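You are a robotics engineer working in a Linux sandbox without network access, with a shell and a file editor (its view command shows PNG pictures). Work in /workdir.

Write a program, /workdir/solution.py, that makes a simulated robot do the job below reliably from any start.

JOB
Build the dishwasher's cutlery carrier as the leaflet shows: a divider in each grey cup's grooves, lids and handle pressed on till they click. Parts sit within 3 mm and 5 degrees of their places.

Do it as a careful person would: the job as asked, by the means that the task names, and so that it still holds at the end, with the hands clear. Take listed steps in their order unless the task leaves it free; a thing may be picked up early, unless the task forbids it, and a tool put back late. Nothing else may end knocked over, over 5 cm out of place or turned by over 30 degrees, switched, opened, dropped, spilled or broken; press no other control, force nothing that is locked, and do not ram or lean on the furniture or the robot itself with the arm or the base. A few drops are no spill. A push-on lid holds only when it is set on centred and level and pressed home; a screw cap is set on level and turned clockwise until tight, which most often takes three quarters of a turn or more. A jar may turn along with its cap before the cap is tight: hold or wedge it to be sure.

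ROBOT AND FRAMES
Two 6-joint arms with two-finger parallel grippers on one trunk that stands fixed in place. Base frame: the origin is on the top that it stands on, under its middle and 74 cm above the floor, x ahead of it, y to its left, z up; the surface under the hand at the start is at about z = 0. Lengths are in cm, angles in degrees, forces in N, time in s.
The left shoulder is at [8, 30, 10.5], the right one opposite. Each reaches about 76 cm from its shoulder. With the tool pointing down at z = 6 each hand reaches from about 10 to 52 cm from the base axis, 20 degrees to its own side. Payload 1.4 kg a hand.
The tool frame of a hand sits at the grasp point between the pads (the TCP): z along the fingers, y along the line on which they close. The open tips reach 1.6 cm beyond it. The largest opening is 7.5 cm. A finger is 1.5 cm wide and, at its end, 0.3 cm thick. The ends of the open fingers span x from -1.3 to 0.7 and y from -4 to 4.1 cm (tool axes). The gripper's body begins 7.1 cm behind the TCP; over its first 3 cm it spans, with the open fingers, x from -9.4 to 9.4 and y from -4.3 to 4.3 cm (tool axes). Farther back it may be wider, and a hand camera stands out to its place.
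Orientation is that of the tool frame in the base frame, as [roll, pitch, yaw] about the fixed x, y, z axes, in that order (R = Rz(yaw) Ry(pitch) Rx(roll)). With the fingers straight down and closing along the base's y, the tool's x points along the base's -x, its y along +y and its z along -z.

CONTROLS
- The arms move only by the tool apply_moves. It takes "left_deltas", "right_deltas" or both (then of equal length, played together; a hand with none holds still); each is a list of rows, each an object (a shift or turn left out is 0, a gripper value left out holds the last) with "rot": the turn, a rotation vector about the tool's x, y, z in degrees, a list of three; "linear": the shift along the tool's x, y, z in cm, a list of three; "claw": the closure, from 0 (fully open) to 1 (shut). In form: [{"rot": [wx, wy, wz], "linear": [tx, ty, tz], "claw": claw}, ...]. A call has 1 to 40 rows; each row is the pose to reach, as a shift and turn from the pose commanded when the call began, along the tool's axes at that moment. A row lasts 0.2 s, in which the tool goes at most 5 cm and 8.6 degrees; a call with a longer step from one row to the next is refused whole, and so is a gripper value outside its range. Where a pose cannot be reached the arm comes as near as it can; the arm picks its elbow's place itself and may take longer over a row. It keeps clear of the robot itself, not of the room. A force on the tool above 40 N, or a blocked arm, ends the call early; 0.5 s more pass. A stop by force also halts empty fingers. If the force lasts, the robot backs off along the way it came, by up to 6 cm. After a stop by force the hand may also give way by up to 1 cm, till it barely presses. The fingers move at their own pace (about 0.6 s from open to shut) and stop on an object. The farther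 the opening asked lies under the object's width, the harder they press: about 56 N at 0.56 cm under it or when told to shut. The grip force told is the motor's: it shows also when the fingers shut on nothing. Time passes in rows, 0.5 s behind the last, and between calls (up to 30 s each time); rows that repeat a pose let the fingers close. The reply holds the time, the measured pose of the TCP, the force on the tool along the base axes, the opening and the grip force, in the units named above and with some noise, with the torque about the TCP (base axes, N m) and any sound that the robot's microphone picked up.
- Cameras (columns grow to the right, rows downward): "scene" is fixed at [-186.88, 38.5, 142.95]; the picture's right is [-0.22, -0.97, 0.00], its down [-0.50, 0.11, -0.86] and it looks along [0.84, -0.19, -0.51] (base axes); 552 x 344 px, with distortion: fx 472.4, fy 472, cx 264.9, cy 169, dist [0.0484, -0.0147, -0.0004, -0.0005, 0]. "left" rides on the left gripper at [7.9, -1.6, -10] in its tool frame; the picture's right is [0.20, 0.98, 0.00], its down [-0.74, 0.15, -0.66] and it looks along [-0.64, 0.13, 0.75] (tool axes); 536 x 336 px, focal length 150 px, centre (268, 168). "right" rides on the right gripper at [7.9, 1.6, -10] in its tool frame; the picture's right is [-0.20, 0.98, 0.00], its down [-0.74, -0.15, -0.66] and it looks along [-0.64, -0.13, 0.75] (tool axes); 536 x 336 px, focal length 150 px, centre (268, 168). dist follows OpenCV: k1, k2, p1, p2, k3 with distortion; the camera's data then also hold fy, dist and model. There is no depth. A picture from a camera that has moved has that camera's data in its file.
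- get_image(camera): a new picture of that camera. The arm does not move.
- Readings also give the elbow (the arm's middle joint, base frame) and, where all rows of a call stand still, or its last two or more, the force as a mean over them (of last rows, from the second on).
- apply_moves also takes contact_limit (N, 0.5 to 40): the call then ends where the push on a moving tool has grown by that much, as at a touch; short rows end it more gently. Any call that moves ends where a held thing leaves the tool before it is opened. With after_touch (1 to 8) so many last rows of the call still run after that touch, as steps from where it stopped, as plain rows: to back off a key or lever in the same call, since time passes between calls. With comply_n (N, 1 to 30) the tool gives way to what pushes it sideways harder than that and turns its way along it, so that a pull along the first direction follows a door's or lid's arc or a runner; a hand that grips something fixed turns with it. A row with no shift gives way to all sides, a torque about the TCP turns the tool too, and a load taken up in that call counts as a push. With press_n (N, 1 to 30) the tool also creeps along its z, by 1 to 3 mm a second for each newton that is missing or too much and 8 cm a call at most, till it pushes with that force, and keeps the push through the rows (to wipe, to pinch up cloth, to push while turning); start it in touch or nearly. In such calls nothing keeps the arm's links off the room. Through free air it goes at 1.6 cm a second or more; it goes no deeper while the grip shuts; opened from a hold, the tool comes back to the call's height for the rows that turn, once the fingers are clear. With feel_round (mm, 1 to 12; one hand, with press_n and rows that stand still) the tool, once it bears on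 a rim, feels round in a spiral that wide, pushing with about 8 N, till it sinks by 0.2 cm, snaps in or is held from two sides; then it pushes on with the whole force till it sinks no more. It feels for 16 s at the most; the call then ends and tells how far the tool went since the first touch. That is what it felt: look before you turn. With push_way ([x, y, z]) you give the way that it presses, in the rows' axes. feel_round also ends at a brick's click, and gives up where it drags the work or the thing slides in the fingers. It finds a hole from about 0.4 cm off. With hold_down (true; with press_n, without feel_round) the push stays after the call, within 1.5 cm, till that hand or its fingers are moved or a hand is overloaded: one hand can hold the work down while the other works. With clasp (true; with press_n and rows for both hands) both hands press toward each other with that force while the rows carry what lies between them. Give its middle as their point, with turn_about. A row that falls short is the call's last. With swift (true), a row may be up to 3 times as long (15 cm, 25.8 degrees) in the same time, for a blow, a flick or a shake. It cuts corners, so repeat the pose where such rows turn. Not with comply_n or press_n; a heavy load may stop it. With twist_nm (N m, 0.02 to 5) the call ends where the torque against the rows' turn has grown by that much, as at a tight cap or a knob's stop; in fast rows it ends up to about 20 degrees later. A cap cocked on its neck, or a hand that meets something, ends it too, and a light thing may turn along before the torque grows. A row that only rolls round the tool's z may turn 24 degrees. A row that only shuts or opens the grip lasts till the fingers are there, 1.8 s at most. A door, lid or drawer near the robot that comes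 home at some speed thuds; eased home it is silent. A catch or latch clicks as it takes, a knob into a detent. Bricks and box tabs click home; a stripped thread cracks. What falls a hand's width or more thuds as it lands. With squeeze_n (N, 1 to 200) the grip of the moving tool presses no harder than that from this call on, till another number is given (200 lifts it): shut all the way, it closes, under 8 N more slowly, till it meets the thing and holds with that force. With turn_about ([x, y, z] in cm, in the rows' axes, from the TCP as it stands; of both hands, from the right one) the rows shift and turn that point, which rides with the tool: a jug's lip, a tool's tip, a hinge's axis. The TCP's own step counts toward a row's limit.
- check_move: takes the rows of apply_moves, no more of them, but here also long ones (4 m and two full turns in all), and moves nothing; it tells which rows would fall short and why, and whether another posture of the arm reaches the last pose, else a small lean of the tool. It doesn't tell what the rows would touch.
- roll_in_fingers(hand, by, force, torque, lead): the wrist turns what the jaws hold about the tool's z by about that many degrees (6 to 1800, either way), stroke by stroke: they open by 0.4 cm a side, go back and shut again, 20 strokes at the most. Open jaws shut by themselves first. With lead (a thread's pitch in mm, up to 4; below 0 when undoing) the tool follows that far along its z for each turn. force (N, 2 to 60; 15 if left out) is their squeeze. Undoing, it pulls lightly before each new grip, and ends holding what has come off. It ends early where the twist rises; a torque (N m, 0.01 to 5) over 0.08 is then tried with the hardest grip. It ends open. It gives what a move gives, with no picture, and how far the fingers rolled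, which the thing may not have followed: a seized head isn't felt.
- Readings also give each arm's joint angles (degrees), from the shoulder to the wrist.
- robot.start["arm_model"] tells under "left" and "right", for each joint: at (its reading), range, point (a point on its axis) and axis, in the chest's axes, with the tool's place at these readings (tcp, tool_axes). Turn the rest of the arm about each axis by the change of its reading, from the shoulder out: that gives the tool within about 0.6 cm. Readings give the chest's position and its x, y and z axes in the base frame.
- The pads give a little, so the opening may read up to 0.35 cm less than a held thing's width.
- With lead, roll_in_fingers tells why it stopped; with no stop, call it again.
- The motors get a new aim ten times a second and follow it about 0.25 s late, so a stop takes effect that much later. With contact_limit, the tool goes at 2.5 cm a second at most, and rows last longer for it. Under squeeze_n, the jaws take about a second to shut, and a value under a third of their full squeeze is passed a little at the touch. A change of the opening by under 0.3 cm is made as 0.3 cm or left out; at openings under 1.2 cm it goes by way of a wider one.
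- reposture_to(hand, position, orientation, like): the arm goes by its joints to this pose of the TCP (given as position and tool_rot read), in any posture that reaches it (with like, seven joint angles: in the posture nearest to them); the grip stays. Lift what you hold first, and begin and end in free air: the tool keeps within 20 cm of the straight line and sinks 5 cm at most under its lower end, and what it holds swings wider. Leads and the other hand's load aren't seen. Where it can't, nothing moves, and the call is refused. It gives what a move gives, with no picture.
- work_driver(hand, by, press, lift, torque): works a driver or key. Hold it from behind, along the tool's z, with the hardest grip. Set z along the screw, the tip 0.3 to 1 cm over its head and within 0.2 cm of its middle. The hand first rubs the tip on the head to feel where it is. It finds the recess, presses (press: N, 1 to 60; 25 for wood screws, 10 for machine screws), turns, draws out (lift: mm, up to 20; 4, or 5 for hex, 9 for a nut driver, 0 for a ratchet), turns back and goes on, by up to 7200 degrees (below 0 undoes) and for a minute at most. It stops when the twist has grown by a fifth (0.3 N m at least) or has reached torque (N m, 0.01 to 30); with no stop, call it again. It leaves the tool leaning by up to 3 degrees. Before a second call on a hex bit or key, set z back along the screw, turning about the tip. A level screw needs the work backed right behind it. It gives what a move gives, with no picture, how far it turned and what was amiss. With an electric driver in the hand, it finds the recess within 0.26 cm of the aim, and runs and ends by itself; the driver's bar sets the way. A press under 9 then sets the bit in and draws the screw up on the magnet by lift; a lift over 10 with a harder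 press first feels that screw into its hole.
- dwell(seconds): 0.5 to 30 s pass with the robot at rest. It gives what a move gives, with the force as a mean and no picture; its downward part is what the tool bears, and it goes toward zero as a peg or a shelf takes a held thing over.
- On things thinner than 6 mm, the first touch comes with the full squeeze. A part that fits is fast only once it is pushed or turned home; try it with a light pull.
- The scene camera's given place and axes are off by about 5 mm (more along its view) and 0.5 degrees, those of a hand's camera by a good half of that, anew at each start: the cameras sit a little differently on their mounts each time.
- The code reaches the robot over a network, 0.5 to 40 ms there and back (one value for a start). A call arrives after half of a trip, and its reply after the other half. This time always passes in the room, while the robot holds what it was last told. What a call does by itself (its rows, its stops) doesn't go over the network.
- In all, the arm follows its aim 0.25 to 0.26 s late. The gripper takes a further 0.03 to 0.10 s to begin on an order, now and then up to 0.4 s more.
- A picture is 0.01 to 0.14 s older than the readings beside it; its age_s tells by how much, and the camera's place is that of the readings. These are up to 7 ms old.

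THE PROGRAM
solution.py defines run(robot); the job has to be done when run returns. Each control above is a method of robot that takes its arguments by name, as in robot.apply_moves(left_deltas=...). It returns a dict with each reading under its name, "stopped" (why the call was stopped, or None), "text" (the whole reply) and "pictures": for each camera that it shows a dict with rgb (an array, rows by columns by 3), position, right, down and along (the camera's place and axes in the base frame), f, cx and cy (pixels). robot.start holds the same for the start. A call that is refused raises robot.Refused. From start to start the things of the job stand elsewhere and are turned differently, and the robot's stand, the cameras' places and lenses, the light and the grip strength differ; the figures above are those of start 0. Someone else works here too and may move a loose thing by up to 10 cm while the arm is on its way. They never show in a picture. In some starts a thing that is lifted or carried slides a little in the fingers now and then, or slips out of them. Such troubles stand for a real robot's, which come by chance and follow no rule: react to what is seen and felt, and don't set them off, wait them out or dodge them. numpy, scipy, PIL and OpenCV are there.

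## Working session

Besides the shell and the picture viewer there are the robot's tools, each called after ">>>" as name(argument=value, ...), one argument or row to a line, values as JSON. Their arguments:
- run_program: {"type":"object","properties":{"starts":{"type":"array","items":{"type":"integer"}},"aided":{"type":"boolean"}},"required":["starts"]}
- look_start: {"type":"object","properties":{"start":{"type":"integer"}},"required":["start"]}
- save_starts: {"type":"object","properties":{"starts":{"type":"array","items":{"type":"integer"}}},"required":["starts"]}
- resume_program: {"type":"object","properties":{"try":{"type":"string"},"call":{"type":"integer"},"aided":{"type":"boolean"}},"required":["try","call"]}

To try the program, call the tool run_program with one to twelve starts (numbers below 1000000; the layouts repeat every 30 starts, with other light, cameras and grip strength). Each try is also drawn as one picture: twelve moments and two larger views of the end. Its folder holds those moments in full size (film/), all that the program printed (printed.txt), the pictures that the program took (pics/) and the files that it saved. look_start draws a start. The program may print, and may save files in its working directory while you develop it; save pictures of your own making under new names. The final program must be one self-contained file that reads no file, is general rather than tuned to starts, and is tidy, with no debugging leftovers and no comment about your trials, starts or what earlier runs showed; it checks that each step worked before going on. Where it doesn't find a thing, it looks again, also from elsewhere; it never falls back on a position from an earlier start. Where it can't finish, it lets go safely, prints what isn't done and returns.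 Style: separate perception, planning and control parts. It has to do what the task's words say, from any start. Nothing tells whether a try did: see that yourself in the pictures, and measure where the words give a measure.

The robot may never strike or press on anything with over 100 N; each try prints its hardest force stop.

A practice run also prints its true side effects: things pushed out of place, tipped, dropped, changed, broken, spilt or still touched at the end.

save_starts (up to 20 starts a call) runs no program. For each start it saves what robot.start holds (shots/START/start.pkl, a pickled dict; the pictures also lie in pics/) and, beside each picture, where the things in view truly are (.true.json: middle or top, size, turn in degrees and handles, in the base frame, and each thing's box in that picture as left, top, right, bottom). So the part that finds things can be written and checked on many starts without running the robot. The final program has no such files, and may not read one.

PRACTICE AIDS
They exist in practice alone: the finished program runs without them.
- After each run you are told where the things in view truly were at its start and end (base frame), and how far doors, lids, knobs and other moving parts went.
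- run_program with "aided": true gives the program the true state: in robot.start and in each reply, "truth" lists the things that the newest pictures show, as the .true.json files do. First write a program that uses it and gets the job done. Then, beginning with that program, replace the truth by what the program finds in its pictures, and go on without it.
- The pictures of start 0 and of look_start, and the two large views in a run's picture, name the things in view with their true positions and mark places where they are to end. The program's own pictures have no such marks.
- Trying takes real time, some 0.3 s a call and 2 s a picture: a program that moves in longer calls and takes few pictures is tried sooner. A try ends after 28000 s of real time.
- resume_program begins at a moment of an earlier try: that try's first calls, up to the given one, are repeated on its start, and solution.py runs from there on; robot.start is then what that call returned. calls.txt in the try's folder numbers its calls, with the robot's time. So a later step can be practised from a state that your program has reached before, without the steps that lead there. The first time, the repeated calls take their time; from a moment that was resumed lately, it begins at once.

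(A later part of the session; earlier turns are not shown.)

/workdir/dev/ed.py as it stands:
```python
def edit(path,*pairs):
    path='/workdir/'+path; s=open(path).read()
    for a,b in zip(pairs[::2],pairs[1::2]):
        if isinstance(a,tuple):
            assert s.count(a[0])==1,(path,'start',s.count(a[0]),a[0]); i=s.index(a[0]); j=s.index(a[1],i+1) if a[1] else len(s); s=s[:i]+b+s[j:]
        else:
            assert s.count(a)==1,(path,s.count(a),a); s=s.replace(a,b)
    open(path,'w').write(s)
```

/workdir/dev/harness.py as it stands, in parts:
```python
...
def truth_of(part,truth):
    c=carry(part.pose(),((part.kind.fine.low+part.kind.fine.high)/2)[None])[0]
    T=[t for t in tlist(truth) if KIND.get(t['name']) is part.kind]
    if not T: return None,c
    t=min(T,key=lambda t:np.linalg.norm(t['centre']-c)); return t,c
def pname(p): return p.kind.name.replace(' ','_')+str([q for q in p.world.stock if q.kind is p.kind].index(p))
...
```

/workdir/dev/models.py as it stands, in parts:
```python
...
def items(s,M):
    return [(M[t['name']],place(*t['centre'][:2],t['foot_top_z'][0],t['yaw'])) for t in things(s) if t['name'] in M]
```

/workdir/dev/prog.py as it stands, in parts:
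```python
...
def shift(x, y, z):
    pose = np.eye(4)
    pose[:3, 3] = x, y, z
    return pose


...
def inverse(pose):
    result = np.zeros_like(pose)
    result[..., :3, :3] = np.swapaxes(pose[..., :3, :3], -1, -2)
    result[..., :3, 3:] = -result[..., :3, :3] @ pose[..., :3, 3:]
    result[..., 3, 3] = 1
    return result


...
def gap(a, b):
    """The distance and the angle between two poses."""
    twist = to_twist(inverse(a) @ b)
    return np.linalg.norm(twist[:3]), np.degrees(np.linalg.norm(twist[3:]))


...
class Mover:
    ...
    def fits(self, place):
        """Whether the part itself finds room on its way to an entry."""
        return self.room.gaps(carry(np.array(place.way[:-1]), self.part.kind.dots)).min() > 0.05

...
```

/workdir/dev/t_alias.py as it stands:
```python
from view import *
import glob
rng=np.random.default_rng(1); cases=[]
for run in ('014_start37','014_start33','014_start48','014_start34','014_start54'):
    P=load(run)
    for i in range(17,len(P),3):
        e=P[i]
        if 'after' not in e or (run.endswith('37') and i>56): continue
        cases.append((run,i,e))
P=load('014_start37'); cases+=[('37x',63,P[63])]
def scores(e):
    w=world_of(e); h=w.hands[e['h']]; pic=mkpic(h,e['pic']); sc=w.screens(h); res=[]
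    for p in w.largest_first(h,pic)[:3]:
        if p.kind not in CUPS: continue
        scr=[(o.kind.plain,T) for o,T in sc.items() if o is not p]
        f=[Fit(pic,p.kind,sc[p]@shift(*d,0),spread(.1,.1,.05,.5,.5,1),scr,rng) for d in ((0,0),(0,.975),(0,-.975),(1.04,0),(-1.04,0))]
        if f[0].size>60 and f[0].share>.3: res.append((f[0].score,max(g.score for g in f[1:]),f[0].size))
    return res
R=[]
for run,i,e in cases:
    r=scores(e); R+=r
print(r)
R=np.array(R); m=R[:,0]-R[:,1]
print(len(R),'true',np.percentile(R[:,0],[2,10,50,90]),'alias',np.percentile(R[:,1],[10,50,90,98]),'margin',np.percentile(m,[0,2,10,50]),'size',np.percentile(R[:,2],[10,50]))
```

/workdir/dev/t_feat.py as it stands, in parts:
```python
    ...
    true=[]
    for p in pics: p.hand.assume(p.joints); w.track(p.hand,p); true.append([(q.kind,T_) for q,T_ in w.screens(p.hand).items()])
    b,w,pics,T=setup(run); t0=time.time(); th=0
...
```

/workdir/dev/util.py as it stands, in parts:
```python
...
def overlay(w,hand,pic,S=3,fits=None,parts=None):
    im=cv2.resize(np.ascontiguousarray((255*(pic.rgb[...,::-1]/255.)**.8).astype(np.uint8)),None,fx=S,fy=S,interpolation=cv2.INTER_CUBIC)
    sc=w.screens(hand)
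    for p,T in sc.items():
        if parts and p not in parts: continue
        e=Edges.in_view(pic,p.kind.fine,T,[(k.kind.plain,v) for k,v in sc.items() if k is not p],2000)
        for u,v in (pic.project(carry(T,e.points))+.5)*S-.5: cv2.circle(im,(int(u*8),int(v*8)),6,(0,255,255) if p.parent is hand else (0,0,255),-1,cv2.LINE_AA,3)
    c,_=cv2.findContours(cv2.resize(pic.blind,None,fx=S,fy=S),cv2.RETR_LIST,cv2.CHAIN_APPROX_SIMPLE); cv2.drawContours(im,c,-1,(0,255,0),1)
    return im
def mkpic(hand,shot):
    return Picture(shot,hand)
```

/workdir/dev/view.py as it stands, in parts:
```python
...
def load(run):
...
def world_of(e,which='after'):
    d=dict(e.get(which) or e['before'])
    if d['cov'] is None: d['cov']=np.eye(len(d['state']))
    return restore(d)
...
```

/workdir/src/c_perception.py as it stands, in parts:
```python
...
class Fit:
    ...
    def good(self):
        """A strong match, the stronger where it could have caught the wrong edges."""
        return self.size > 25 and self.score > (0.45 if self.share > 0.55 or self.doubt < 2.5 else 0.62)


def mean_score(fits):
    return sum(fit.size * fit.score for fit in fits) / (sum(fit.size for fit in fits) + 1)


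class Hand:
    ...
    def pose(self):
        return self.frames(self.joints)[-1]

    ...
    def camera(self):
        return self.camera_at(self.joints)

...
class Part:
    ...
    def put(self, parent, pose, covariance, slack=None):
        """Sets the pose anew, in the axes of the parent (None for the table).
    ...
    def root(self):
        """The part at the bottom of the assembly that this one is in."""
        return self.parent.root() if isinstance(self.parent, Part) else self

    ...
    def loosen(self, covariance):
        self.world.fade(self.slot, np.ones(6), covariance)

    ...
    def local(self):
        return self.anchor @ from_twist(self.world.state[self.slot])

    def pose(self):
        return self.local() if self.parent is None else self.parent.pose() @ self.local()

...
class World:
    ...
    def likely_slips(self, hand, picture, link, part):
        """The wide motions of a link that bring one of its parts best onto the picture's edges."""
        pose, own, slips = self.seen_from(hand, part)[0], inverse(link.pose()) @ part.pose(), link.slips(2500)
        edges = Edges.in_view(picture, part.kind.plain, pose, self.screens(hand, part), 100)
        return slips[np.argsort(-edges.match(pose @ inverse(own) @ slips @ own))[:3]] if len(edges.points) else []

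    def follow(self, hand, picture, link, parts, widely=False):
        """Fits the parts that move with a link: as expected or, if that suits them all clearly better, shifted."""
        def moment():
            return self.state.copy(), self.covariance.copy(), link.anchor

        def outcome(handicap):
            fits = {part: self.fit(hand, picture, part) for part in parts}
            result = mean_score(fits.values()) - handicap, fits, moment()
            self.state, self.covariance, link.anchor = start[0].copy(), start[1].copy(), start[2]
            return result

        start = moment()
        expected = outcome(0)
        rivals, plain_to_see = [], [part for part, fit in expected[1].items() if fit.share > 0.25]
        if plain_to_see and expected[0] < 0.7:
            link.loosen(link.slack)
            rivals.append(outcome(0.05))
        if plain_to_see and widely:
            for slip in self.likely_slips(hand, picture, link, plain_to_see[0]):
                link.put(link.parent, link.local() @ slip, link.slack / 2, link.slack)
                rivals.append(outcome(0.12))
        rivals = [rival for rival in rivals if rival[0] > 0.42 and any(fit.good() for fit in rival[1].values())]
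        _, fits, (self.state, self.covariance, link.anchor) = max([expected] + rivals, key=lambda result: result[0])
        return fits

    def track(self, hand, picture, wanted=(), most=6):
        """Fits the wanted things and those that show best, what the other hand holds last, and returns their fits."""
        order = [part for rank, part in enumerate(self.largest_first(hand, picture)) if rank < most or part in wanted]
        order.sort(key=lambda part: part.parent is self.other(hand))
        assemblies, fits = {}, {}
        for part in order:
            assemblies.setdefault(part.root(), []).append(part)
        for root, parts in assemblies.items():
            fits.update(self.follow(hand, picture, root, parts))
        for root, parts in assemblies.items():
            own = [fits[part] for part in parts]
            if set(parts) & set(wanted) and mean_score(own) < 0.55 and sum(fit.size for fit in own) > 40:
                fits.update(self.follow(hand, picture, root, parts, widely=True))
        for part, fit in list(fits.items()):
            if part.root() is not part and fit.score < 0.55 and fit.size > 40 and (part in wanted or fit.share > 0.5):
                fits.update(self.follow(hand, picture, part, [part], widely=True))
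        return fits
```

```bash
cd /workdir/dev && sed -i 's/w\.screens(hand)/w.poses_in(hand)/; s/w\.screens(h)/w.poses_in(h)/; s/w\.screens(p\.hand)/w.poses_in(p.hand)/' util.py ortho.py t_alias.py t_col.py t_feat.py && cat > t_replay.py <<'EOF'
from view import *
tot=0;n=0;bad=0
for run in sys.argv[1].split(','):
    P=load(run); idx=eval(sys.argv[2]) if len(sys.argv)>2 else range(len(P))
    for i in idx:
        if i>=len(P): continue
        e=P[i]
        if 'after' not in e: continue
        w0=world_of(e); w=world_of(e,'before'); wb=world_of(e,'before'); h=w.hands[e['h']]; pic=mkpic(h,e['pic'])
        wanted=[w.stock[k] for k in e['wanted']]
        t0=time.process_time(); fits=w.track(h,pic,wanted); tot+=time.process_time()-t0; n+=1
        for k,p in enumerate(w.stock):
            if p not in fits or (p not in wanted and fits[p].size<100): continue
            mid=shift(*p.kind.middle)
            A,B,C=[inverse(x.hands[e['h']].camera())@x.stock[k].pose()@mid for x in (w,w0,wb)]
            d,a=gap(A,B)
            if d>.3 or a>3 or (p in wanted and not fits[p].good() and fits[p].size>40):
                t,c=truth_of(p,e['truth']); t0_,c0=truth_of(w0.stock[k],e['truth'])
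                print(run,i,pname(p),'W' if p in wanted else '','new-old %.2f %.1f'%(d,a),'new-before %.2f old-before %.2f'%(gap(A,C)[0],gap(B,C)[0]),'%.2f/%.0f/%.2f'%(fits[p].score,fits[p].size,fits[p].share),'good' if fits[p].good() else 'BAD', *(('enew',c-t['centre'],'eold',c0-t0_['centre']) if t else ()),flush=True)
print(n,'pics, %.2f s each'%(tot/n))
EOF
(python3 t_replay.py 014_start37,014_start34 "range(17,95)" > o1.txt 2>&1 &  python3 t_replay.py 014_start48,014_start33 "range(17,110)" > o2.txt 2>&1; wait); cat o1.txt o2.txt | cut -c1-200
```

```text
014_start37 33 frame0  new-old 0.60 10.1 new-before 0.18 old-before 0.50 0.65/111/0.37 good enew [ 0.4   0.24 -0.  ] eold [ 0.27  0.79 -0.  ]
014_start37 45 handle0  new-old 0.38 1.9 new-before 0.26 old-before 0.57 0.66/131/0.37 good enew [ 0.4   0.28 -0.04] eold [ 0.5   0.65 -0.03]
014_start37 57 frame0  new-old 1.15 2.5 new-before 0.18 old-before 1.11 0.58/162/0.29 good enew [ 0.54  0.32 -0.  ] eold [-0.59  0.49 -0.  ]
014_start37 57 grey_cup0 W new-old 1.55 2.5 new-before 0.17 old-before 1.50 0.61/276/0.75 good enew [ 0.55  0.27 -0.01] eold [-0.99  0.42 -0.01]
014_start37 58 frame0  new-old 0.70 6.8 new-before 1.13 old-before 0.42 0.58/129/0.30 BAD enew [ 0.46  0.33 -0.  ] eold [-0.23  0.43 -0.  ]
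014_start37 58 grey_cup0 W new-old 1.80 6.8 new-before 1.56 old-before 0.28 0.59/342/0.75 good enew [ 0.53  0.28 -0.01] eold [-1.27  0.28 -0.01]
014_start37 64 grey_cup0 W new-old 0.64 2.3 new-before 0.03 old-before 0.62 0.60/299/0.75 good enew [ 0.5   0.36 -0.01] eold [-0.13  0.26 -0.01]
014_start37 65 frame0 W new-old 1.01 2.8 new-before 0.20 old-before 0.82 0.61/151/0.29 BAD enew [ 0.5   0.21 -0.  ] eold [-0.39 -0.14 -0.  ]
014_start37 65 grey_cup0 W new-old 0.63 2.8 new-before 0.14 old-before 0.51 0.64/279/0.75 good enew [ 0.54  0.23 -0.01] eold [ 0.11 -0.16 -0.01]
014_start37 66 frame0  new-old 0.56 2.1 new-before 1.15 old-before 0.59 0.65/106/0.08 good enew [ 0.68  0.19 -0.  ] eold [ 0.23 -0.02 -0.  ]
014_start37 66 green_cup0  new-old 0.31 2.0 new-before 1.54 old-before 1.32 0.70/202/0.32 good enew [ 0.61  0.23 -0.02] eold [ 0.46 -0.   -0.  ]
014_start37 68 handle_stand0  new-old 0.38 0.7 new-before 0.25 old-before 0.18 0.42/178/0.79 BAD enew [ 0.67  0.57 -0.01] eold [ 0.73  0.19 -0.01]
014_start37 68 handle0  new-old 0.38 0.7 new-before 0.26 old-before 0.17 0.73/178/0.30 good enew [ 0.66  0.66 -0.04] eold [ 0.72  0.28 -0.04]
014_start37 74 grey_cup0  new-old 0.69 2.0 new-before 1.07 old-before 1.40 0.60/103/0.85 good enew [ 1.02  1.16 -0.6 ] eold [ 1.    0.5  -0.01]
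014_start37 76 frame0  new-old 0.39 1.9 new-before 0.81 old-before 1.18 0.65/124/0.41 good enew [1.39 0.36 0.  ] eold [1.07 0.2  0.  ]
014_start37 76 grey_cup1  new-old 0.48 1.9 new-before 0.69 old-before 1.15 0.63/102/0.75 good enew [ 1.32  0.51 -0.01] eold [ 0.89  0.35 -0.01]
014_start37 76 grey_cup2  new-old 0.30 1.9 new-before 0.91 old-before 1.18 0.65/104/0.74 good enew [ 1.43  0.4  -0.  ] eold [ 1.22  0.23 -0.  ]
014_start37 85 handle_stand0  new-old 2.92 5.5 new-before 0.12 old-before 3.01 0.31/107/0.83 BAD
014_start37 85 handle0  new-old 2.94 5.5 new-before 0.12 old-before 3.01 0.25/241/0.62 BAD enew [ 0.95  3.23 -0.06] eold [ 0.52  0.45 -0.06]
014_start37 87 grey_cup0  new-old 0.47 0.1 new-before 0.10 old-before 0.46 0.56/124/0.87 good enew [ 0.53  0.39 -0.01] eold [ 0.48 -0.07 -0.  ]
014_start37 88 frame0  new-old 0.40 3.0 new-before 0.51 old-before 0.39 0.68/101/0.41 good enew [ 0.53 -0.02  0.  ] eold [ 0.66 -0.38  0.  ]
014_start34 33 frame0 W new-old 0.10 0.1 new-before 0.41 old-before 0.40 0.59/353/0.43 BAD enew [-0.54  0.25 -0.  ] eold [-0.53  0.27  0.  ]
014_start34 37 green_cup0 W new-old 0.02 0.0 new-before 0.13 old-before 0.12 0.18/381/0.96 BAD enew [ 5.87 -1.92 -0.01] eold [ 5.87 -1.92 -0.01]
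014_start34 49 divider_stand0  new-old 0.32 0.9 new-before 0.18 old-before 0.25 0.72/111/0.63 good enew [-0.54  0.36  0.  ] eold [-0.73  0.61  0.  ]
014_start34 49 divider1 W new-old 0.34 1.1 new-before 0.19 old-before 0.24 0.70/54/0.75 good enew [-0.48  0.41 -0.04] eold [-0.68  0.68 -0.04]
014_start34 50 divider_stand0  new-old 0.31 0.3 new-before 0.10 old-before 0.32 0.77/115/0.60 good enew [-0.83  0.5   0.  ] eold [-0.59  0.29  0.  ]
014_start34 50 divider0  new-old 0.35 1.3 new-before 0.39 old-before 0.39 0.63/124/0.55 good enew [-0.62  0.41  0.29] eold [-0.5   0.32 -0.04]
014_start34 50 divider1 W new-old 0.34 0.7 new-before 0.08 old-before 0.33 0.61/59/0.75 good enew [-0.78  0.63 -0.04] eold [-0.55  0.36 -0.04]
014_start34 52 grey_cup1 W new-old 0.32 0.6 new-before 0.34 old-before 0.15 0.68/215/0.70 good enew [-0.58  0.34 -0.02] eold [-0.58  0.34 -0.01]
014_start34 56 divider1 W new-old 0.50 0.1 new-before 0.11 old-before 0.47 0.70/22/0.33 BAD enew [-0.59  0.24 -0.06] eold [-0.6   0.24  0.44]
014_start34 60 divider2 W new-old 0.32 0.8 new-before 0.41 old-before 0.14 0.57/52/0.70 good enew [-0.5   0.53 -0.05] eold [-0.62  0.27 -0.05]
014_start34 60 handle_stand0  new-old 0.46 2.4 new-before 0.18 old-before 0.30 0.36/131/0.57 BAD enew [-0.53  0.84 -0.01] eold [-0.44  0.55 -0.01]
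014_start34 60 handle0  new-old 0.43 2.3 new-before 0.19 old-before 0.28 0.65/148/0.27 good enew [-0.47  0.77 -0.09] eold [-0.38  0.48 -0.09]
014_start34 61 divider_stand0  new-old 0.31 0.1 new-before 0.34 old-before 0.11 0.34/106/0.51 BAD enew [-1.13  0.46  0.  ] eold [-0.87  0.29  0.  ]
014_start34 62 handle_stand0  new-old 0.41 0.3 new-before 0.08 old-before 0.37 0.66/130/0.55 good enew [-0.64  0.47 -0.01] eold [-1.01  0.33 -0.01]
014_start34 62 handle0  new-old 0.43 0.3 new-before 0.06 old-before 0.39 0.67/170/0.30 good enew [-0.59  0.44 -0.09] eold [-0.98  0.29 -0.09]
014_start34 63 grey_cup0  new-old 0.31 0.3 new-before 0.28 old-before 0.15 0.55/311/0.54 good enew [-0.64  0.36 -0.01] eold [-0.65  0.36 -0.01]
014_start34 63 grey_cup2 W new-old 0.31 0.3 new-before 0.31 old-before 0.18 0.69/220/0.70 good enew [-0.6   0.25 -0.01] eold [-0.6   0.26 -0.01]
014_start34 67 divider2 W new-old 0.66 0.5 new-before 0.09 old-before 0.61 0.69/21/0.33 BAD enew [-0.69  0.16 -0.06] eold [-0.71  0.19  0.59]
014_start34 74 green_cup0  new-old 0.94 0.5 new-before 0.28 old-before 0.76 0.56/339/0.62 good enew [-0.57  0.37  0.02] eold [-1.11  1.12  0.02]
014_start34 74 grey_cup0 W new-old 0.93 0.4 new-before 0.28 old-before 0.74 0.69/209/0.70 good enew [-0.58  0.28  0.  ] eold [-1.08  1.05  0.  ]
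156 pics, 0.22 s each
014_start48 28 frame0 W new-old 0.02 0.0 new-before 0.12 old-before 0.12 0.62/160/0.26 BAD enew [1.   0.13 0.01] eold [0.99 0.12 0.01]
014_start48 42 frame0 W new-old 0.03 0.1 new-before 0.03 old-before 0.05 0.45/101/0.10 BAD enew [0.99 0.17 0.01] eold [0.98 0.17 0.01]
014_start48 63 handle_stand0  new-old 0.54 1.8 new-before 0.15 old-before 0.59 0.59/105/0.41 good enew [ 1.11  0.03 -0.02] eold [ 0.86  0.56 -0.02]
014_start48 63 handle0  new-old 0.54 1.9 new-before 0.15 old-before 0.62 0.64/206/0.32 good enew [ 1.02  0.06 -0.09] eold [ 0.77  0.59 -0.09]
014_start48 81 grey_cup0 W new-old 0.36 0.5 new-before 0.17 old-before 0.20 0.74/153/0.36 good enew [ 0.89 -0.03 -0.01] eold [ 0.9  -0.   -0.01]
014_start48 81 grey_cup2  new-old 0.36 0.5 new-before 0.17 old-before 0.20 0.49/358/0.54 good enew [ 0.85 -0.1  -0.  ] eold [ 0.86 -0.08 -0.  ]
014_start48 90 slotted_lid0  new-old 0.37 0.3 new-before 0.38 old-before 0.07 0.52/228/0.89 good enew [ 0.8  -0.31  0.  ] eold [ 0.81  0.13 -0.06]
014_start48 90 grey_cup2 W new-old 0.37 0.3 new-before 0.40 old-before 0.14 0.84/53/0.16 good enew [ 0.87 -0.23 -0.  ] eold [0.9  0.19 0.  ]
014_start48 98 frame0  new-old 0.96 0.7 new-before 0.99 old-before 0.04 0.54/205/0.18 BAD enew [ 0.44 -0.07  0.  ] eold [1.16 0.42 0.  ]
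014_start48 98 green_cup0 W new-old 0.98 0.7 new-before 1.01 old-before 0.04 0.63/296/0.47 good enew [ 0.76 -0.01 -0.1 ] eold [ 1.56  0.46 -0.1 ]
014_start48 99 divider_stand0  new-old 0.85 0.2 new-before 0.24 old-before 0.62 0.67/124/0.98 good
014_start48 104 mesh_lid0 W new-old 0.32 0.3 new-before 1.18 old-before 1.27 0.69/177/1.00 good enew [0.76 0.07 0.  ] eold [ 1.04  0.3  -0.  ]
014_start33 19 grey_cup1  new-old 0.39 0.8 new-before 0.34 old-before 0.10 0.71/135/0.88 good enew [ 0.46 -0.16  0.  ] eold [ 0.41  0.22 -0.  ]
014_start33 30 grey_cup2 W new-old 0.00 0.0 new-before 0.00 old-before 0.00 0.18/399/0.96 BAD enew [-0.29 -6.47  0.  ] eold [-0.29 -6.47  0.  ]
014_start33 60 handle_stand0  new-old 0.30 0.7 new-before 0.45 old-before 0.20 0.55/151/0.64 good enew [ 0.05  0.43 -0.01] eold [ 0.16  0.15 -0.01]
014_start33 60 handle0  new-old 0.32 0.7 new-before 0.48 old-before 0.19 0.81/194/0.29 good enew [ 0.03  0.44 -0.09] eold [ 0.13  0.13 -0.08]
014_start33 61 handle_stand0  new-old 0.40 0.3 new-before 0.30 old-before 0.20 0.40/164/0.74 BAD enew [ 0.06  0.42 -0.01] eold [-0.01  0.01 -0.01]
014_start33 61 handle0  new-old 0.40 0.3 new-before 0.34 old-before 0.19 0.75/189/0.28 good enew [ 0.01  0.44 -0.08] eold [-0.05  0.04 -0.08]
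014_start33 68 handle_stand0  new-old 0.70 0.2 new-before 0.09 old-before 0.73 0.59/114/0.45 good enew [-0.2   0.07 -0.01] eold [-0.68  0.47 -0.01]
014_start33 68 handle0  new-old 0.68 0.2 new-before 0.10 old-before 0.72 0.66/151/0.29 good enew [-0.28  0.13 -0.08] eold [-0.76  0.51 -0.08]
014_start33 78 handle_stand0  new-old 0.40 0.4 new-before 0.34 old-before 0.73 0.69/126/0.62 good enew [-0.64  0.41 -0.01] eold [-0.39  0.02 -0.01]
014_start33 78 handle0  new-old 0.45 0.4 new-before 0.26 old-before 0.68 0.51/118/0.21 BAD enew [-0.73  0.49 -0.08] eold [-0.48  0.07 -0.08]
014_start33 96 grey_cup1 W new-old 0.31 0.2 new-before 0.29 old-before 0.10 0.70/150/0.38 good enew [ 0.3  -0.02  0.02] eold [ 0.3  -0.01  0.02]
186 pics, 0.21 s each
```

```bash
cd /workdir/dev && cat > e1.py <<'EOF'
from ed import edit
edit('src/c_perception.py',
('''        if plain_to_see and expected[0] < 0.7:''','''        rivals = [rival for'''),
'''        if plain_to_see and widely:
            for slip in self.likely_slips(hand, picture, link, plain_to_see[0]):
                link.put(link.parent, link.local() @ slip, link.slack / 2, link.slack)
                rivals.append(outcome(0.12))
        elif plain_to_see and expected[0] < 0.7:
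            link.loosen(link.slack)
            rivals.append(outcome(0.05))
''',
('''        for root, parts in assemblies.items():
            own = [fits''',None),
'''        for part in order:
            if fits[part].size > 40 and (part in wanted or part.root() is not part and fits[part].share > 0.5):
                for link, parts in {part.root(): assemblies.pop(part.root(), []), part: [part]}.items():
                    if parts and mean_score([fits[member] for member in parts]) < 0.55:
                        fits.update(self.follow(hand, picture, link, parts, widely=True))
        return fits

''')
EOF
python3 e1.py && python3 build.py && sed -n '/def follow(self, hand/,$p' ../src/c_perception.py; (python3 t_replay.py 014_start37 "(57,58,74,76,85)"; python3 t_replay.py 014_start34 "range(100,140)" ) | cut -c1-200; grep -n "push home" -B6 -A6 ../runs/014_start34/trace.txt | tail -32 | cut -c1-220
```

```text
    def follow(self, hand, picture, link, parts, widely=False):
        """Fits the parts that move with a link: as expected or, if that suits them all clearly better, shifted."""
        def moment():
            return self.state.copy(), self.covariance.copy(), link.anchor

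        def outcome(handicap):
            fits = {part: self.fit(hand, picture, part) for part in parts}
            result = mean_score(fits.values()) - handicap, fits, moment()
            self.state, self.covariance, link.anchor = start[0].copy(), start[1].copy(), start[2]
            return result

        start = moment()
        expected = outcome(0)
        rivals, plain_to_see = [], [part for part, fit in expected[1].items() if fit.share > 0.25]
        if plain_to_see and widely:
            for slip in self.likely_slips(hand, picture, link, plain_to_see[0]):
                link.put(link.parent, link.local() @ slip, link.slack / 2, link.slack)
                rivals.append(outcome(0.12))
        elif plain_to_see and expected[0] < 0.7:
            link.loosen(link.slack)
            rivals.append(outcome(0.05))
        rivals = [rival for rival in rivals if rival[0] > 0.42 and any(fit.good() for fit in rival[1].values())]
        _, fits, (self.state, self.covariance, link.anchor) = max([expected] + rivals, key=lambda result: result[0])
        return fits

    def track(self, hand, picture, wanted=(), most=6):
        """Fits the wanted things and those that show best, what the other hand holds last, and returns their fits."""
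        order = [part for rank, part in enumerate(self.largest_first(hand, picture)) if rank < most or part in wanted]
        order.sort(key=lambda part: part.parent is self.other(hand))
        assemblies, fits = {}, {}
        for part in order:
            assemblies.setdefault(part.root(), []).append(part)
        for root, parts in assemblies.items():
            fits.update(self.follow(hand, picture, root, parts))
        for part in order:
            if fits[part].size > 40 and (part in wanted or part.root() is not part and fits[part].share > 0.5):
                for link, parts in {part.root(): assemblies.pop(part.root(), []), part: [part]}.items():
                    if parts and mean_score([fits[member] for member in parts]) < 0.55:
                        fits.update(self.follow(hand, picture, link, parts, widely=True))
        return fits

014_start37 57 frame0  new-old 1.15 2.5 new-before 0.18 old-before 1.11 0.58/162/0.29 good enew [ 0.54  0.32 -0.  ] eold [-0.59  0.49 -0.  ]
014_start37 57 grey_cup0 W new-old 1.55 2.5 new-before 0.17 old-before 1.50 0.61/276/0.75 good enew [ 0.55  0.27 -0.01] eold [-0.99  0.42 -0.01]
014_start37 58 frame0  new-old 0.70 6.8 new-before 1.13 old-before 0.42 0.58/129/0.30 BAD enew [ 0.46  0.33 -0.  ] eold [-0.23  0.43 -0.  ]
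014_start37 58 grey_cup0 W new-old 1.80 6.8 new-before 1.56 old-before 0.28 0.59/342/0.75 good enew [ 0.53  0.28 -0.01] eold [-1.27  0.28 -0.01]
014_start37 74 grey_cup0  new-old 0.45 1.8 new-before 0.99 old-before 1.40 0.55/103/0.85 good enew [ 1.06  1.22 -0.01] eold [ 1.    0.5  -0.01]
014_start37 76 frame0  new-old 0.39 1.9 new-before 0.81 old-before 1.18 0.65/124/0.41 good enew [1.39 0.36 0.  ] eold [1.07 0.2  0.  ]
014_start37 76 grey_cup1  new-old 0.48 1.9 new-before 0.69 old-before 1.15 0.63/102/0.75 good enew [ 1.32  0.51 -0.01] eold [ 0.89  0.35 -0.01]
014_start37 76 grey_cup2  new-old 0.30 1.9 new-before 0.91 old-before 1.18 0.65/104/0.74 good enew [ 1.43  0.4  -0.  ] eold [ 1.22  0.23 -0.  ]
5 pics, 0.70 s each
014_start34 109 handle0 W new-old 0.31 1.0 new-before 0.14 old-before 0.17 0.55/149/0.35 good enew [-0.44  0.5  -0.13] eold [-0.68  0.38  0.02]
014_start34 116 handle0 W new-old 0.00 0.0 new-before 0.00 old-before 0.00 0.30/112/0.24 BAD enew [-0.52  0.29 -0.2 ] eold [-0.52  0.28 -0.18]
014_start34 119 slotted_lid0  new-old 0.43 0.6 new-before 0.41 old-before 0.18 0.73/113/0.41 good enew [-0.52  0.32  0.13] eold [-0.48  0.26  0.13]
21 pics, 0.16 s each
170-  pic57 #154 t=294.1 l jump 0.05 0.11  divider1:0.78/34/0.36 e=[-0.61  0.24  0.42] 0.6 tilt 0.0/0 others 0.71 0.77 0.66 0.65 0.79
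171-   #155 t=295.9 l rows=5 {} [12.77  7.01 12.51] F [-0.3  0.2  0.1] w 2.23 
172-  pic58 #156 t=295.9 l jump 0.04 0.10  divider1:0.75/34/0.35 e=[-0.62  0.24  0.42] 0.5 tilt 0.1/0 others 0.68 0.75 0.62 0.69 0.75
173-   #157 t=297.8 l rows=6 {} [13.04  6.09  9.63] F [0.3 0.9 1. ] w 2.23 
--
202-[333.9 #180] level 7.75 7.68 [-0.29  0.03  7.65  0.25  0.48  0.  ]
203-   #181 t=338.3 r rows=12 {'contact_limit': 12} [15.38  1.35  9.64] F [ 0.5 -1.   4.3] w 0.19 
204-[338.3 #181] lowered 0.34
205-   #182 t=339.4 r rows=2 {} [15.38  1.4   9.63] F [1.  0.2 1.3] w 2.20 
206-   #183 t=341.4 r rows=7 {} [16.08  0.1  13.98] F [ 0.1  0.2 -0.8] w 2.20 
207-  pic67 #184 t=341.4 r jump 0.11 0.26  divider2:0.71/27/0.33 e=[-0.71  0.19  0.59] 0.6 tilt 0.0/0 others 0.61 0.00 0.67 0.71 0.71
208:[341.4 #184] push home divider 0.65 1.65
209-   #185 t=346.8 r rows=22 {} [ 24.24 -38.44  26.  ] F [ 0.1 -0.6 -2.4] w 2.20 
210-   #186 t=350.5 l rows=16 {} [15.11  1.82 14.46] F [0.8 0.5 0.7] w 2.20 
211-  pic68 #187 t=350.5 l jump 0.03 0.18  divider2:0.71/38/0.38 e=[-0.71  0.21  0.59] 0.3 tilt 0.0/0 others 0.70 0.68 0.75 0.66 0.69
212-   #188 t=352.4 l rows=5 {} [15.23  1.3  12.76] F [0.2 0.3 0.4] w 2.20 
213-  pic69 #189 t=352.4 l jump 0.07 0.10  divider2:0.73/37/0.37 e=[-0.69  0.2   0.57] 0.3 tilt 0.0/0 others 0.67 0.70 0.77 0.65 0.67
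214-   #190 t=354.3 l rows=6 {} [15.58  0.47  9.82] F [-0.4  0.1  0. ] w 2.20 
--
394-   #345 t=606.6 r rows=6 {} [16.55 -1.93 16.49] F [-1.7  0.4 27.2] w 2.33 
395-   #346 t=610.0 r rows=14 {} [16.84 -1.52 17.33] F [ 0.9  0.7 -0.9] w 2.33 
396-[610.0 #346] lowered -0.09
397-   #347 t=611.1 r rows=2 {} [16.84 -1.51 17.33] F [ 0.4 -0.3 -0.9] w 5.02 
398-   #348 t=612.9 r rows=6 {} [17.03 -1.43 20.94] F [ 0.1  0.6 -1.2] w 5.02 
399-  pic118 #349 t=612.9 r jump 0.05 0.06  handle0:0.59/175/0.58 e=[-0.56  0.19  0.49] -0.3 tilt 0.5/0 others 0.00 0.94 0.00 0.72 0.00
400:[612.9 #349] push home handle 0.50 1.61
401-   #350 t=618.7 r rows=23 {} [ 24.18 -38.5   26.06] F [1.5 0.6 1.6] w 5.02 
402-   #351 t=624.9 l rows=27 {} [16.99 -2.31 21.11] F [-0.1  0.5  0.2] w 5.02 
403-  pic119 #352 t=624.9 l jump 0.19 0.41  handle0:0.66/171/0.58 e=[-0.59  0.29  0.32] -0.2 tilt 0.4/0 others 0.00 0.00 0.89 0.89 0.93
404-   #353 t=626.3 l rows=4 {} [16.89 -2.32 19.57] F [ 0.9  0.1 -0.6] w 5.02 
405-  pic120 #354 t=626.3 l jump 0.10 0.18  handle0:0.69/185/0.58 e=[-0.61  0.23  0.27] 0.5 tilt 0.5/0 others 0.79 0.00 0.00 0.85 0.00
406-   #355 t=628.0 l rows=5 {} [16.92 -2.38 17.22] F [-0.3 -0.3  0.4] w 5.02 
```

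```bash
cd /workdir/runs && for d in 014_start32 014_start34 014_start48; do echo $d; grep -n "snap\|reach\|stop" $d/trace.txt | cut -c1-260; done; sed -n '386,396p' 014_start34/trace.txt | cut -c1-200
```

```text
014_start32
256:   #227 t=397.7 r rows=6 {} [25.24 -2.22 12.58] F [-0.1 -1.5 21.4] w 1.12 heard: snap
283:   #250 t=432.5 r rows=6 {} [25.22 -8.74 12.43] F [-0.2  0.1 21.1] w 1.12 heard: snap
310:   #273 t=464.6 r rows=5 {} [ 25.08 -14.73  12.48] F [ 0.5 -0.7 20.7] w 1.12 heard: snap
338:   #297 t=497.7 r rows=5 {} [ 24.75 -21.21  12.37] F [ 2.7  0.7 21.5] w 1.11 heard: snap
378:   #332 t=553.8 r rows=5 {} [ 24.95 -12.86  16.61] F [ 1.5  0.7 24.2] w 2.33 heard: snap
014_start34
269:   #236 t=430.4 l rows=6 {} [13.15  6.39 12.43] F [ 0.8  0.1 20.2] w 1.12 heard: snap
296:   #259 t=464.4 l rows=6 {} [15.7   0.51 12.59] F [-0.3 -0.1 21.1] w 1.12 heard: snap
324:   #283 t=502.8 r rows=6 {} [17.78 -4.39 12.67] F [-0.6  0.4 21.5] w 1.12 heard: snap
353:   #308 t=544.7 l rows=7 {} [ 20.56 -10.6   12.36] F [-1.  -0.9 21.3] w 1.12 heard: snap
393:   #344 t=604.9 r rows=6 {} [16.57 -1.9  16.54] F [-0.2  1.6 23.4] w 2.33 heard: snap
014_start48
242:   #215 t=365.8 r rows=6 {} [24.1   3.97 12.06] F [-0.5 -1.3 21.7] w 1.12 heard: snap
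269:   #238 t=400.2 r rows=6 {} [22.8  -2.08 12.08] F [-1.  -0.7 21.3] w 1.12 heard: snap
297:   #262 t=438.9 l rows=6 {} [21.04 -5.61 12.46] F [-0.1  0.4 21.1] w 1.12 heard: snap
326:   #287 t=481.0 r rows=7 {} [ 19.79 -14.    11.65] F [ 0.2  0.4 15.9] w 1.12 right hand out of reach, approached as far as the arm can: row 3 (row 3: the arm would meet the robot's body; short by 0.6 cm and 1.0 degrees)
348:   #305 t=526.0 r rows=17 {} [ 22.33 -26.26  20.46] F [-0.1  0.3  0.8] w 1.12 stops so far: 1, the hardest at 43 N | stopped in row 13 (right hand): the force on the tool passed its limit at 43 N (the readings are from after the stop); the commanded pose i
349:[526.0 #305] SETBACK Setback('the right arm was stopped on its way')
351:   #306 t=530.9 r rows=16 {} [38.49  1.78  5.32] F [-0.8 -0.8  0.3] w 1.12 stops so far: 1, the hardest at 43 N
353:   #308 t=532.9 r rows=7 {} [38.49  2.05  2.32] F [-0.7  0.1  1.7] w 1.12 stops so far: 1, the hardest at 43 N
354:   #309 t=534.0 r rows=2 {} [38.49  2.09  2.21] F [ 0.2 -0.5  0.3] w 3.23 stops so far: 1, the hardest at 43 N
355:   #310 t=535.9 r rows=7 {} [36.64  1.09  6.02] F [ 1.2  0.5 -0.9] w 3.23 stops so far: 1, the hardest at 43 N
358:   #312 t=537.9 r rows=5 {} [36.9   1.43  6.94] F [-1.  -0.3 -0.1] w 3.23 stops so far: 1, the hardest at 43 N
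360:   #314 t=539.5 r rows=5 {} [37.7   0.96  5.06] F [-0.3 -1.3  0.2] w 3.23 stops so far: 1, the hardest at 43 N
362:   #316 t=541.4 r rows=6 {} [38.38  1.97  2.33] F [-1.6 -2.1  0.4] w 3.23 stops so far: 1, the hardest at 43 N
363:   #317 t=542.7 r rows=1 {'squeeze_n': 40} [38.44  2.12  2.39] F [2.4 1.6 1.3] w 1.12 stops so far: 1, the hardest at 43 N
365:   #318 t=544.4 r rows=6 {} [38.5   2.13  5.02] F [ 1.1  0.3 -0.3] w 1.12 stops so far: 1, the hardest at 43 N
367:   #320 t=548.5 r rows=16 {} [ 21.13 -16.04  15.01] F [-0.4 -1.  -1.2] w 1.12 stops so far: 1, the hardest at 43 N
369:   #322 t=550.0 r rows=4 {} [ 21.13 -16.68  13.79] F [-0.3  0.1  0.3] w 1.12 stops so far: 1, the hardest at 43 N
370:   #323 t=551.0 r rows=2 {} [ 21.28 -16.81  13.79] F [-0.9 -0.2  0. ] w 1.12 stops so far: 1, the hardest at 43 N
372:   #325 t=552.1 r rows=2 {} [ 21.36 -16.75  13.81] F [0.2 2.3 2.1] w 1.12 stops so far: 1, the hardest at 43 N
373:   #326 t=556.2 r rows=18 {} [ 21.18 -16.62  12.31] F [0.8 1.  2.9] w 1.12 stops so far: 1, the hardest at 43 N
376:   #328 t=558.3 r rows=7 {} [ 21.15 -16.69  12.23] F [-0.9 -0.3  9.1] w 1.12 stops so far: 1, the hardest at 43 N
377:   #329 t=560.2 r rows=7 {} [ 21.12 -16.8   11.94] F [ 1.  -0.4 15.4] w 1.12 heard: snap | stops so far: 1, the hardest at 43 N
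378:   #330 t=561.9 r rows=6 {} [ 21.08 -16.94  11.78] F [ 0.8 -0.8 20.9] w 1.12 stops so far: 1, the hardest at 43 N
379:   #331 t=564.2 r rows=9 {} [ 21.14 -16.47  12.18] F [-0.5 -0.3 -1.3] w 1.12 stops so far: 1, the hardest at 43 N
381:   #332 t=565.3 r rows=2 {} [ 21.16 -16.49  12.21] F [ 0.7 -0.1 -0.6] w 3.23 stops so far: 1, the hardest at 43 N
382:   #333 t=567.2 r rows=7 {} [ 20.69 -18.09  16.49] F [ 0.2  0.4 -0.8] w 3.23 stops so far: 1, the hardest at 43 N
386:   #335 t=571.4 r rows=14 {} [ 26.73 -31.89  20.7 ] F [-1.2 -0.3 -2. ] w 5.02 stops so far: 1, the hardest at 43 N
388:   #337 t=573.1 r rows=5 {} [ 26.79 -32.72  19.4 ] F [1.2 0.  0.3] w 5.02 stops so far: 1, the hardest at 43 N
390:   #339 t=574.7 r rows=5 {} [ 26.52 -32.83  17.24] F [-0.1  0.9  0.8] w 5.02 stops so far: 1, the hardest at 43 N
391:   #340 t=575.6 r rows=2 {} [ 26.69 -32.7   16.93] F [ 0.2 -0.6 -0.1] w 5.02 stops so far: 1, the hardest at 43 N
392:   #341 t=577.1 r rows=1 {'squeeze_n': 40} [ 26.77 -32.66  16.88] F [ 0.3 -0.4  0.5] w 2.30 stops so far: 1, the hardest at 43 N
394:   #342 t=578.8 r rows=6 {} [ 26.75 -32.63  19.68] F [-1.9 -0.9 -3.3] w 2.30 stops so far: 1, the hardest at 43 N
396:   #344 t=582.1 r rows=13 {} [26.44 -8.95 20.38] F [ 0.3 -1.  -0.8] w 2.30 stops so far: 1, the hardest at 43 N
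398:   #346 t=584.6 r rows=9 {} [19.22 -7.38 19.94] F [ 0.4 -0.9 -1. ] w 2.30 stops so far: 1, the hardest at 43 N
399:   #348 t=588.9 l rows=15 {} [11.88  2.22 25.97] F [0.5 1.3 0.5] w 3.23 stops so far: 1, the hardest at 43 N
402:   #351 t=590.6 r rows=4 {} [19.65 -7.71 18.96] F [-0.3  0.6 -0.9] w 2.30 stops so far: 1, the hardest at 43 N
403:   #352 t=591.5 r rows=2 {} [19.54 -7.6  18.99] F [-0.2 -0.5 -1.3] w 2.30 stops so far: 1, the hardest at 43 N
406:   #355 t=592.9 r rows=2 {} [19.71 -7.57 19.05] F [-0.5  0.7 -0.3] w 2.30 stops so far: 1, the hardest at 43 N
407:   #356 t=593.9 r rows=2 {} [19.61 -7.49 19.09] F [ 0.5 -0.4  0.3] w 2.30 stops so far: 1, the hardest at 43 N
408:   #357 t=599.8 r rows=27 {} [19.8  -7.39 18.23] F [-0.3  0.7  0.8] w 2.30 stops so far: 1, the hardest at 43 N
409:   #358 t=604.3 r rows=20 {} [23.35 -7.94 17.58] F [-1.7  0.7 -2. ] w 2.30 stops so far: 1, the hardest at 43 N
413:   #361 t=606.2 r rows=5 {'contact_limit': 12} [23.27 -7.75 16.25] F [-0.4 -1.8  0.4] w 2.30 stops so far: 1, the hardest at 43 N
414:   #362 t=608.5 r rows=9 {} [23.31 -7.94 16.11] F [ 0.3 -0.9  8.5] w 2.30 stops so far: 1, the hardest at 43 N
415:   #363 t=610.6 r rows=8 {} [23.3  -8.13 15.82] F [-1.3 -0.6 14.9] w 2.30 stops so far: 1, the hardest at 43 N
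416:   #364 t=612.5 r rows=7 {} [23.29 -8.25 15.51] F [-0.4 -0.4 21.3] w 2.30 stops so far: 1, the hardest at 43 N
417:   #365 t=614.2 r rows=6 {} [23.26 -8.36 15.36] F [ 0.7 -1.1 23.4] w 2.30 heard: snap | stops so far: 1, the hardest at 43 N
418:   #366 t=616.0 r rows=6 {} [23.3  -8.46 15.34] F [ 0.4 -0.6 27.7] w 2.30 stops so far: 1, the hardest at 43 N
419:   #367 t=619.5 r rows=15 {} [23.25 -7.79 16.1 ] F [ 0.  -1.6 -1.7] w 2.30 stops so far: 1, the hardest at 43 N
421:   #368 t=620.6 r rows=2 {} [23.31 -7.66 16.21] F [ 0.  -0.8 -0.9] w 5.02 stops so far: 1, the hardest at 43 N
422:   #369 t=622.3 r rows=6 {} [23.56 -7.58 19.76] F [-0.7  0.  -0.7] w 5.02 stops so far: 1, the hardest at 43 N
424:   #371 t=626.0 l rows=15 {} [24.21 38.54 26.1 ] F [-0.6  0.3 -1.2] w 3.23 stops so far: 1, the hardest at 43 N
425:   #372 t=630.1 r rows=17 {} [ 24.31 -38.48  25.78] F [ 0.   0.3 -0.1] w 5.02 stops so far: 1, the hardest at 43 N
  pic116 #338 t=594.9 r jump 0.08 0.19  handle0:0.30/112/0.24 BAD e=[-0.52  0.28 -0.18] -0.4 tilt 0.2/0 frame0:0.00/0/0.00 BAD e=[-0.44  0.24  0.01] -0.2 tilt 0.0/0 others 0.00 0.00 0.76 0.00
  pic117 #339 t=594.9 l jump 0.03 0.11  handle0:0.73/464/0.74 e=[-0.51  0.22 -0.2 ] -0.6 tilt 0.1/0 frame0:0.81/56/0.21 e=[-0.45  0.23  0.01] -0.2 tilt 0.0/0 others 0.88 0.71 0.92 0.83
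[594.9 #339] level 1.50 1.66 [-0.04 -0.03  1.62 -0.01  0.18 -0.4 ]
   #340 t=596.8 r rows=5 {'contact_limit': 12} [16.86 -1.52 17.48] F [0.9 0.6 2.8] w 2.33 
   #341 t=599.3 r rows=9 {} [16.84 -1.62 17.32] F [-1.9  0.9  8.2] w 2.33 
   #342 t=601.4 r rows=8 {} [16.72 -1.74 17.21] F [-0.6  1.1 15.4] w 2.33 
   #343 t=603.2 r rows=6 {} [16.68 -1.89 16.81] F [-0.1  2.1 20.7] w 2.33 
   #344 t=604.9 r rows=6 {} [16.57 -1.9  16.54] F [-0.2  1.6 23.4] w 2.33 heard: snap
   #345 t=606.6 r rows=6 {} [16.55 -1.93 16.49] F [-1.7  0.4 27.2] w 2.33 
   #346 t=610.0 r rows=14 {} [16.84 -1.52 17.33] F [ 0.9  0.7 -0.9] w 2.33 
[610.0 #346] lowered -0.09
```

```bash
cd /workdir/runs && sed -n '316,350p' 014_start48/trace.txt | cut -c1-420; grep -c . 014_start48/calls.txt; cd ../dev; python3 - <<'EOF'
from view import *
L=pickle.load(open('/workdir/runs/014_start48/log.pkl','rb'))
for e in L:
    if e['kind']=='move' and e['n'] in (285,286,287,288,305): print(e['n'],e['rep']['right_joint angles'],e['rep']['right_elbow'],e['rep']['right_tool_rot'])
EOF
```

```text
   #278 t=468.3 r rows=19 {} [ 19.73 -13.42  14.77] F [-0.4 -0.5 -0.6] w 1.12 
  pic95 #279 t=468.3 r jump 0.06 0.26  mesh_lid0:0.64/155/0.74 e=[ 0.92  0.21 -0.05] -0.1 tilt 8.6/9 green_cup0:0.72/382/0.61 e=[0.86 0.16 0.  ] 0.5 tilt 0.1/0 others 0.61 0.00 0.00 0.83
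   #280 t=469.9 r rows=4 {} [ 19.71 -13.86  13.53] F [ 1.7 -0.1  1.2] w 1.12 
  pic96 #281 t=469.9 r jump 0.06 0.20  mesh_lid0:0.65/154/0.74 e=[ 0.87  0.3  -0.07] 0.7 tilt 8.4/9 green_cup0:0.68/373/0.49 e=[0.85 0.17 0.  ] 0.5 tilt 0.1/0 others 0.57 0.00 0.00 0.78
   #282 t=470.9 r rows=2 {} [ 19.73 -13.88  13.51] F [-0.1 -0.2 -0.3] w 1.12 
   #283 t=475.3 r rows=19 {} [ 19.7  -13.68  12.2 ] F [-0.1  0.5  2. ] w 1.12 
  pic97 #284 t=475.3 r jump 0.12 0.26  mesh_lid0:0.76/130/0.74 e=[ 0.84  0.2  -0.11] 0.7 tilt 3.3/2 green_cup0:0.64/333/0.38 e=[0.85 0.26 0.  ] 0.5 tilt 0.1/1 others 0.57 0.00 0.00 0.72
[475.3 #284] level 0.00 0.35 [ 0.01 -0.    0.19 -0.16 -3.32  0.26]
   #285 t=477.7 r rows=9 {} [ 19.74 -13.86  12.04] F [1.1 0.  7.9] w 1.12 
   #286 t=479.9 r rows=8 {} [ 19.84 -14.08  11.68] F [ 0.   2.5 14.6] w 1.12 
   #287 t=481.0 r rows=7 {} [ 19.79 -14.    11.65] F [ 0.2  0.4 15.9] w 1.12 right hand out of reach, approached as far as the arm can: row 3 (row 3: the arm would meet the robot's body; short by 0.6 cm and 1.0 degrees)
   #288 t=482.3 r rows=4 {} [ 19.78 -14.01  11.68] F [ 0.5  0.8 11.7] w 1.12 
[482.3 #288] attempt failed
   #289 t=484.0 r rows=6 {} [ 19.02 -13.8   12.7 ] F [ 2.  -0.2  6.7] w 1.12 
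  pic98 #290 t=484.0 r jump 0.03 0.12  mesh_lid0:0.71/157/0.74 e=[ 0.88 -0.02 -0.26] 0.5 tilt 11.9/11 green_cup0:0.33/382/0.49 BAD e=[ 1.56  0.46 -0.1 ] 1.5 tilt 0.1/1 others 0.40 0.88 0.00 0.53
   #291 t=486.3 r rows=6 {} [ 18.85 -14.23  12.62] F [0.  1.8 4.7] w 1.12 
[486.3 #291] SETBACK Setback('the frame is not where it was')
   #292 t=490.3 r rows=17 {} [ 22.98 -39.18  26.13] F [-0.3  0.9  0.1] w 1.12 
   #293 t=496.2 l rows=27 {} [23.18 12.24 28.63] F [-0.1  0.1  1.1] w 3.23 
  pic99 #294 t=496.2 l jump 0.08 0.31  others 0.69 0.73 0.71 0.75 0.67
   #295 t=497.2 r rows=2 {} [ 22.98 -39.18  26.15] F [-0.3  1.2 -0.9] w 1.12 
   #296 t=504.4 l rows=33 {} [25.11 14.5  28.45] F [-1.1  0.1  0.5] w 3.23 
  pic100 #297 t=504.4 l jump 0.07 0.18  others 0.96 0.00 0.00 0.00 0.00
   #298 t=505.3 r rows=2 {} [ 22.98 -39.19  26.17] F [-0.4 -0.3  0.5] w 1.12 
   #299 t=507.8 l rows=10 {} [11.59  6.83 28.04] F [-0.1  0.3 -0.5] w 3.23 
  pic101 #300 t=507.8 l jump 0.10 0.55  others 0.68 0.59 0.76 0.64 0.64
   #301 t=508.9 r rows=2 {} [ 22.98 -39.19  26.17] F [ 0.4 -0.4 -0.1] w 1.12 
   #302 t=512.1 l rows=13 {} [10.21 10.18 26.16] F [-0.7 -0.3 -1.1] w 3.23 
  pic102 #303 t=512.1 l jump 0.08 0.28  others 0.73 0.51 0.60 0.88 0.71
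  find frame0 True 4 pics ['0.46', '0.21', '0.45'] [23.83 -6.42] 78 err [0.73 0.28] 7s
   #304 t=522.9 l rows=14 {} [24.15 38.5  26.11] F [ 0.4 -0.2 -0.2] w 3.23 
[522.9 #304] mesh lid right cost 1.93 [-0.02 -0.    2.85] [1 1]
   #305 t=526.0 r rows=17 {} [ 22.33 -26.26  20.46] F [-0.1  0.3  0.8] w 1.12 stops so far: 1, the hardest at 43 N | stopped in row 13 (right hand): the force on the tool passed its limit at 43 N (the readings are from after the stop); the commanded pose is now the measured one
[526.0 #305] SETBACK Setback('the right arm was stopped on its way')
[526.0 #305] mesh lid right cost 0.75 [-0.02 -0.    2.85] [40.  2.]
372
285 [38.6, -30.2, 0.0, 130.2, 54.0, 68.7, -29.0] [-2.81, -37.01, 33.3] [175.0, 32.8, -109.0]
286 [38.2, -29.6, 0.0, 130.4, 54.1, 69.0, -29.2] [-2.69, -36.81, 33.51] [174.8, 31.9, -109.4]
287 [38.5, -29.6, 0.0, 130.4, 54.1, 69.2, -29.0] [-2.59, -36.9, 33.51] [174.9, 31.8, -109.2]
288 [38.4, -29.6, 0.0, 130.4, 54.1, 69.0, -29.1] [-2.71, -36.9, 33.5] [174.7, 31.9, -109.3]
305 [25.3, -25.2, 0.0, 105.6, 83.6, 98.7, -13.9] [-2.3, -33.9, 34.4] [-167.7, 13.5, -140.6]
```

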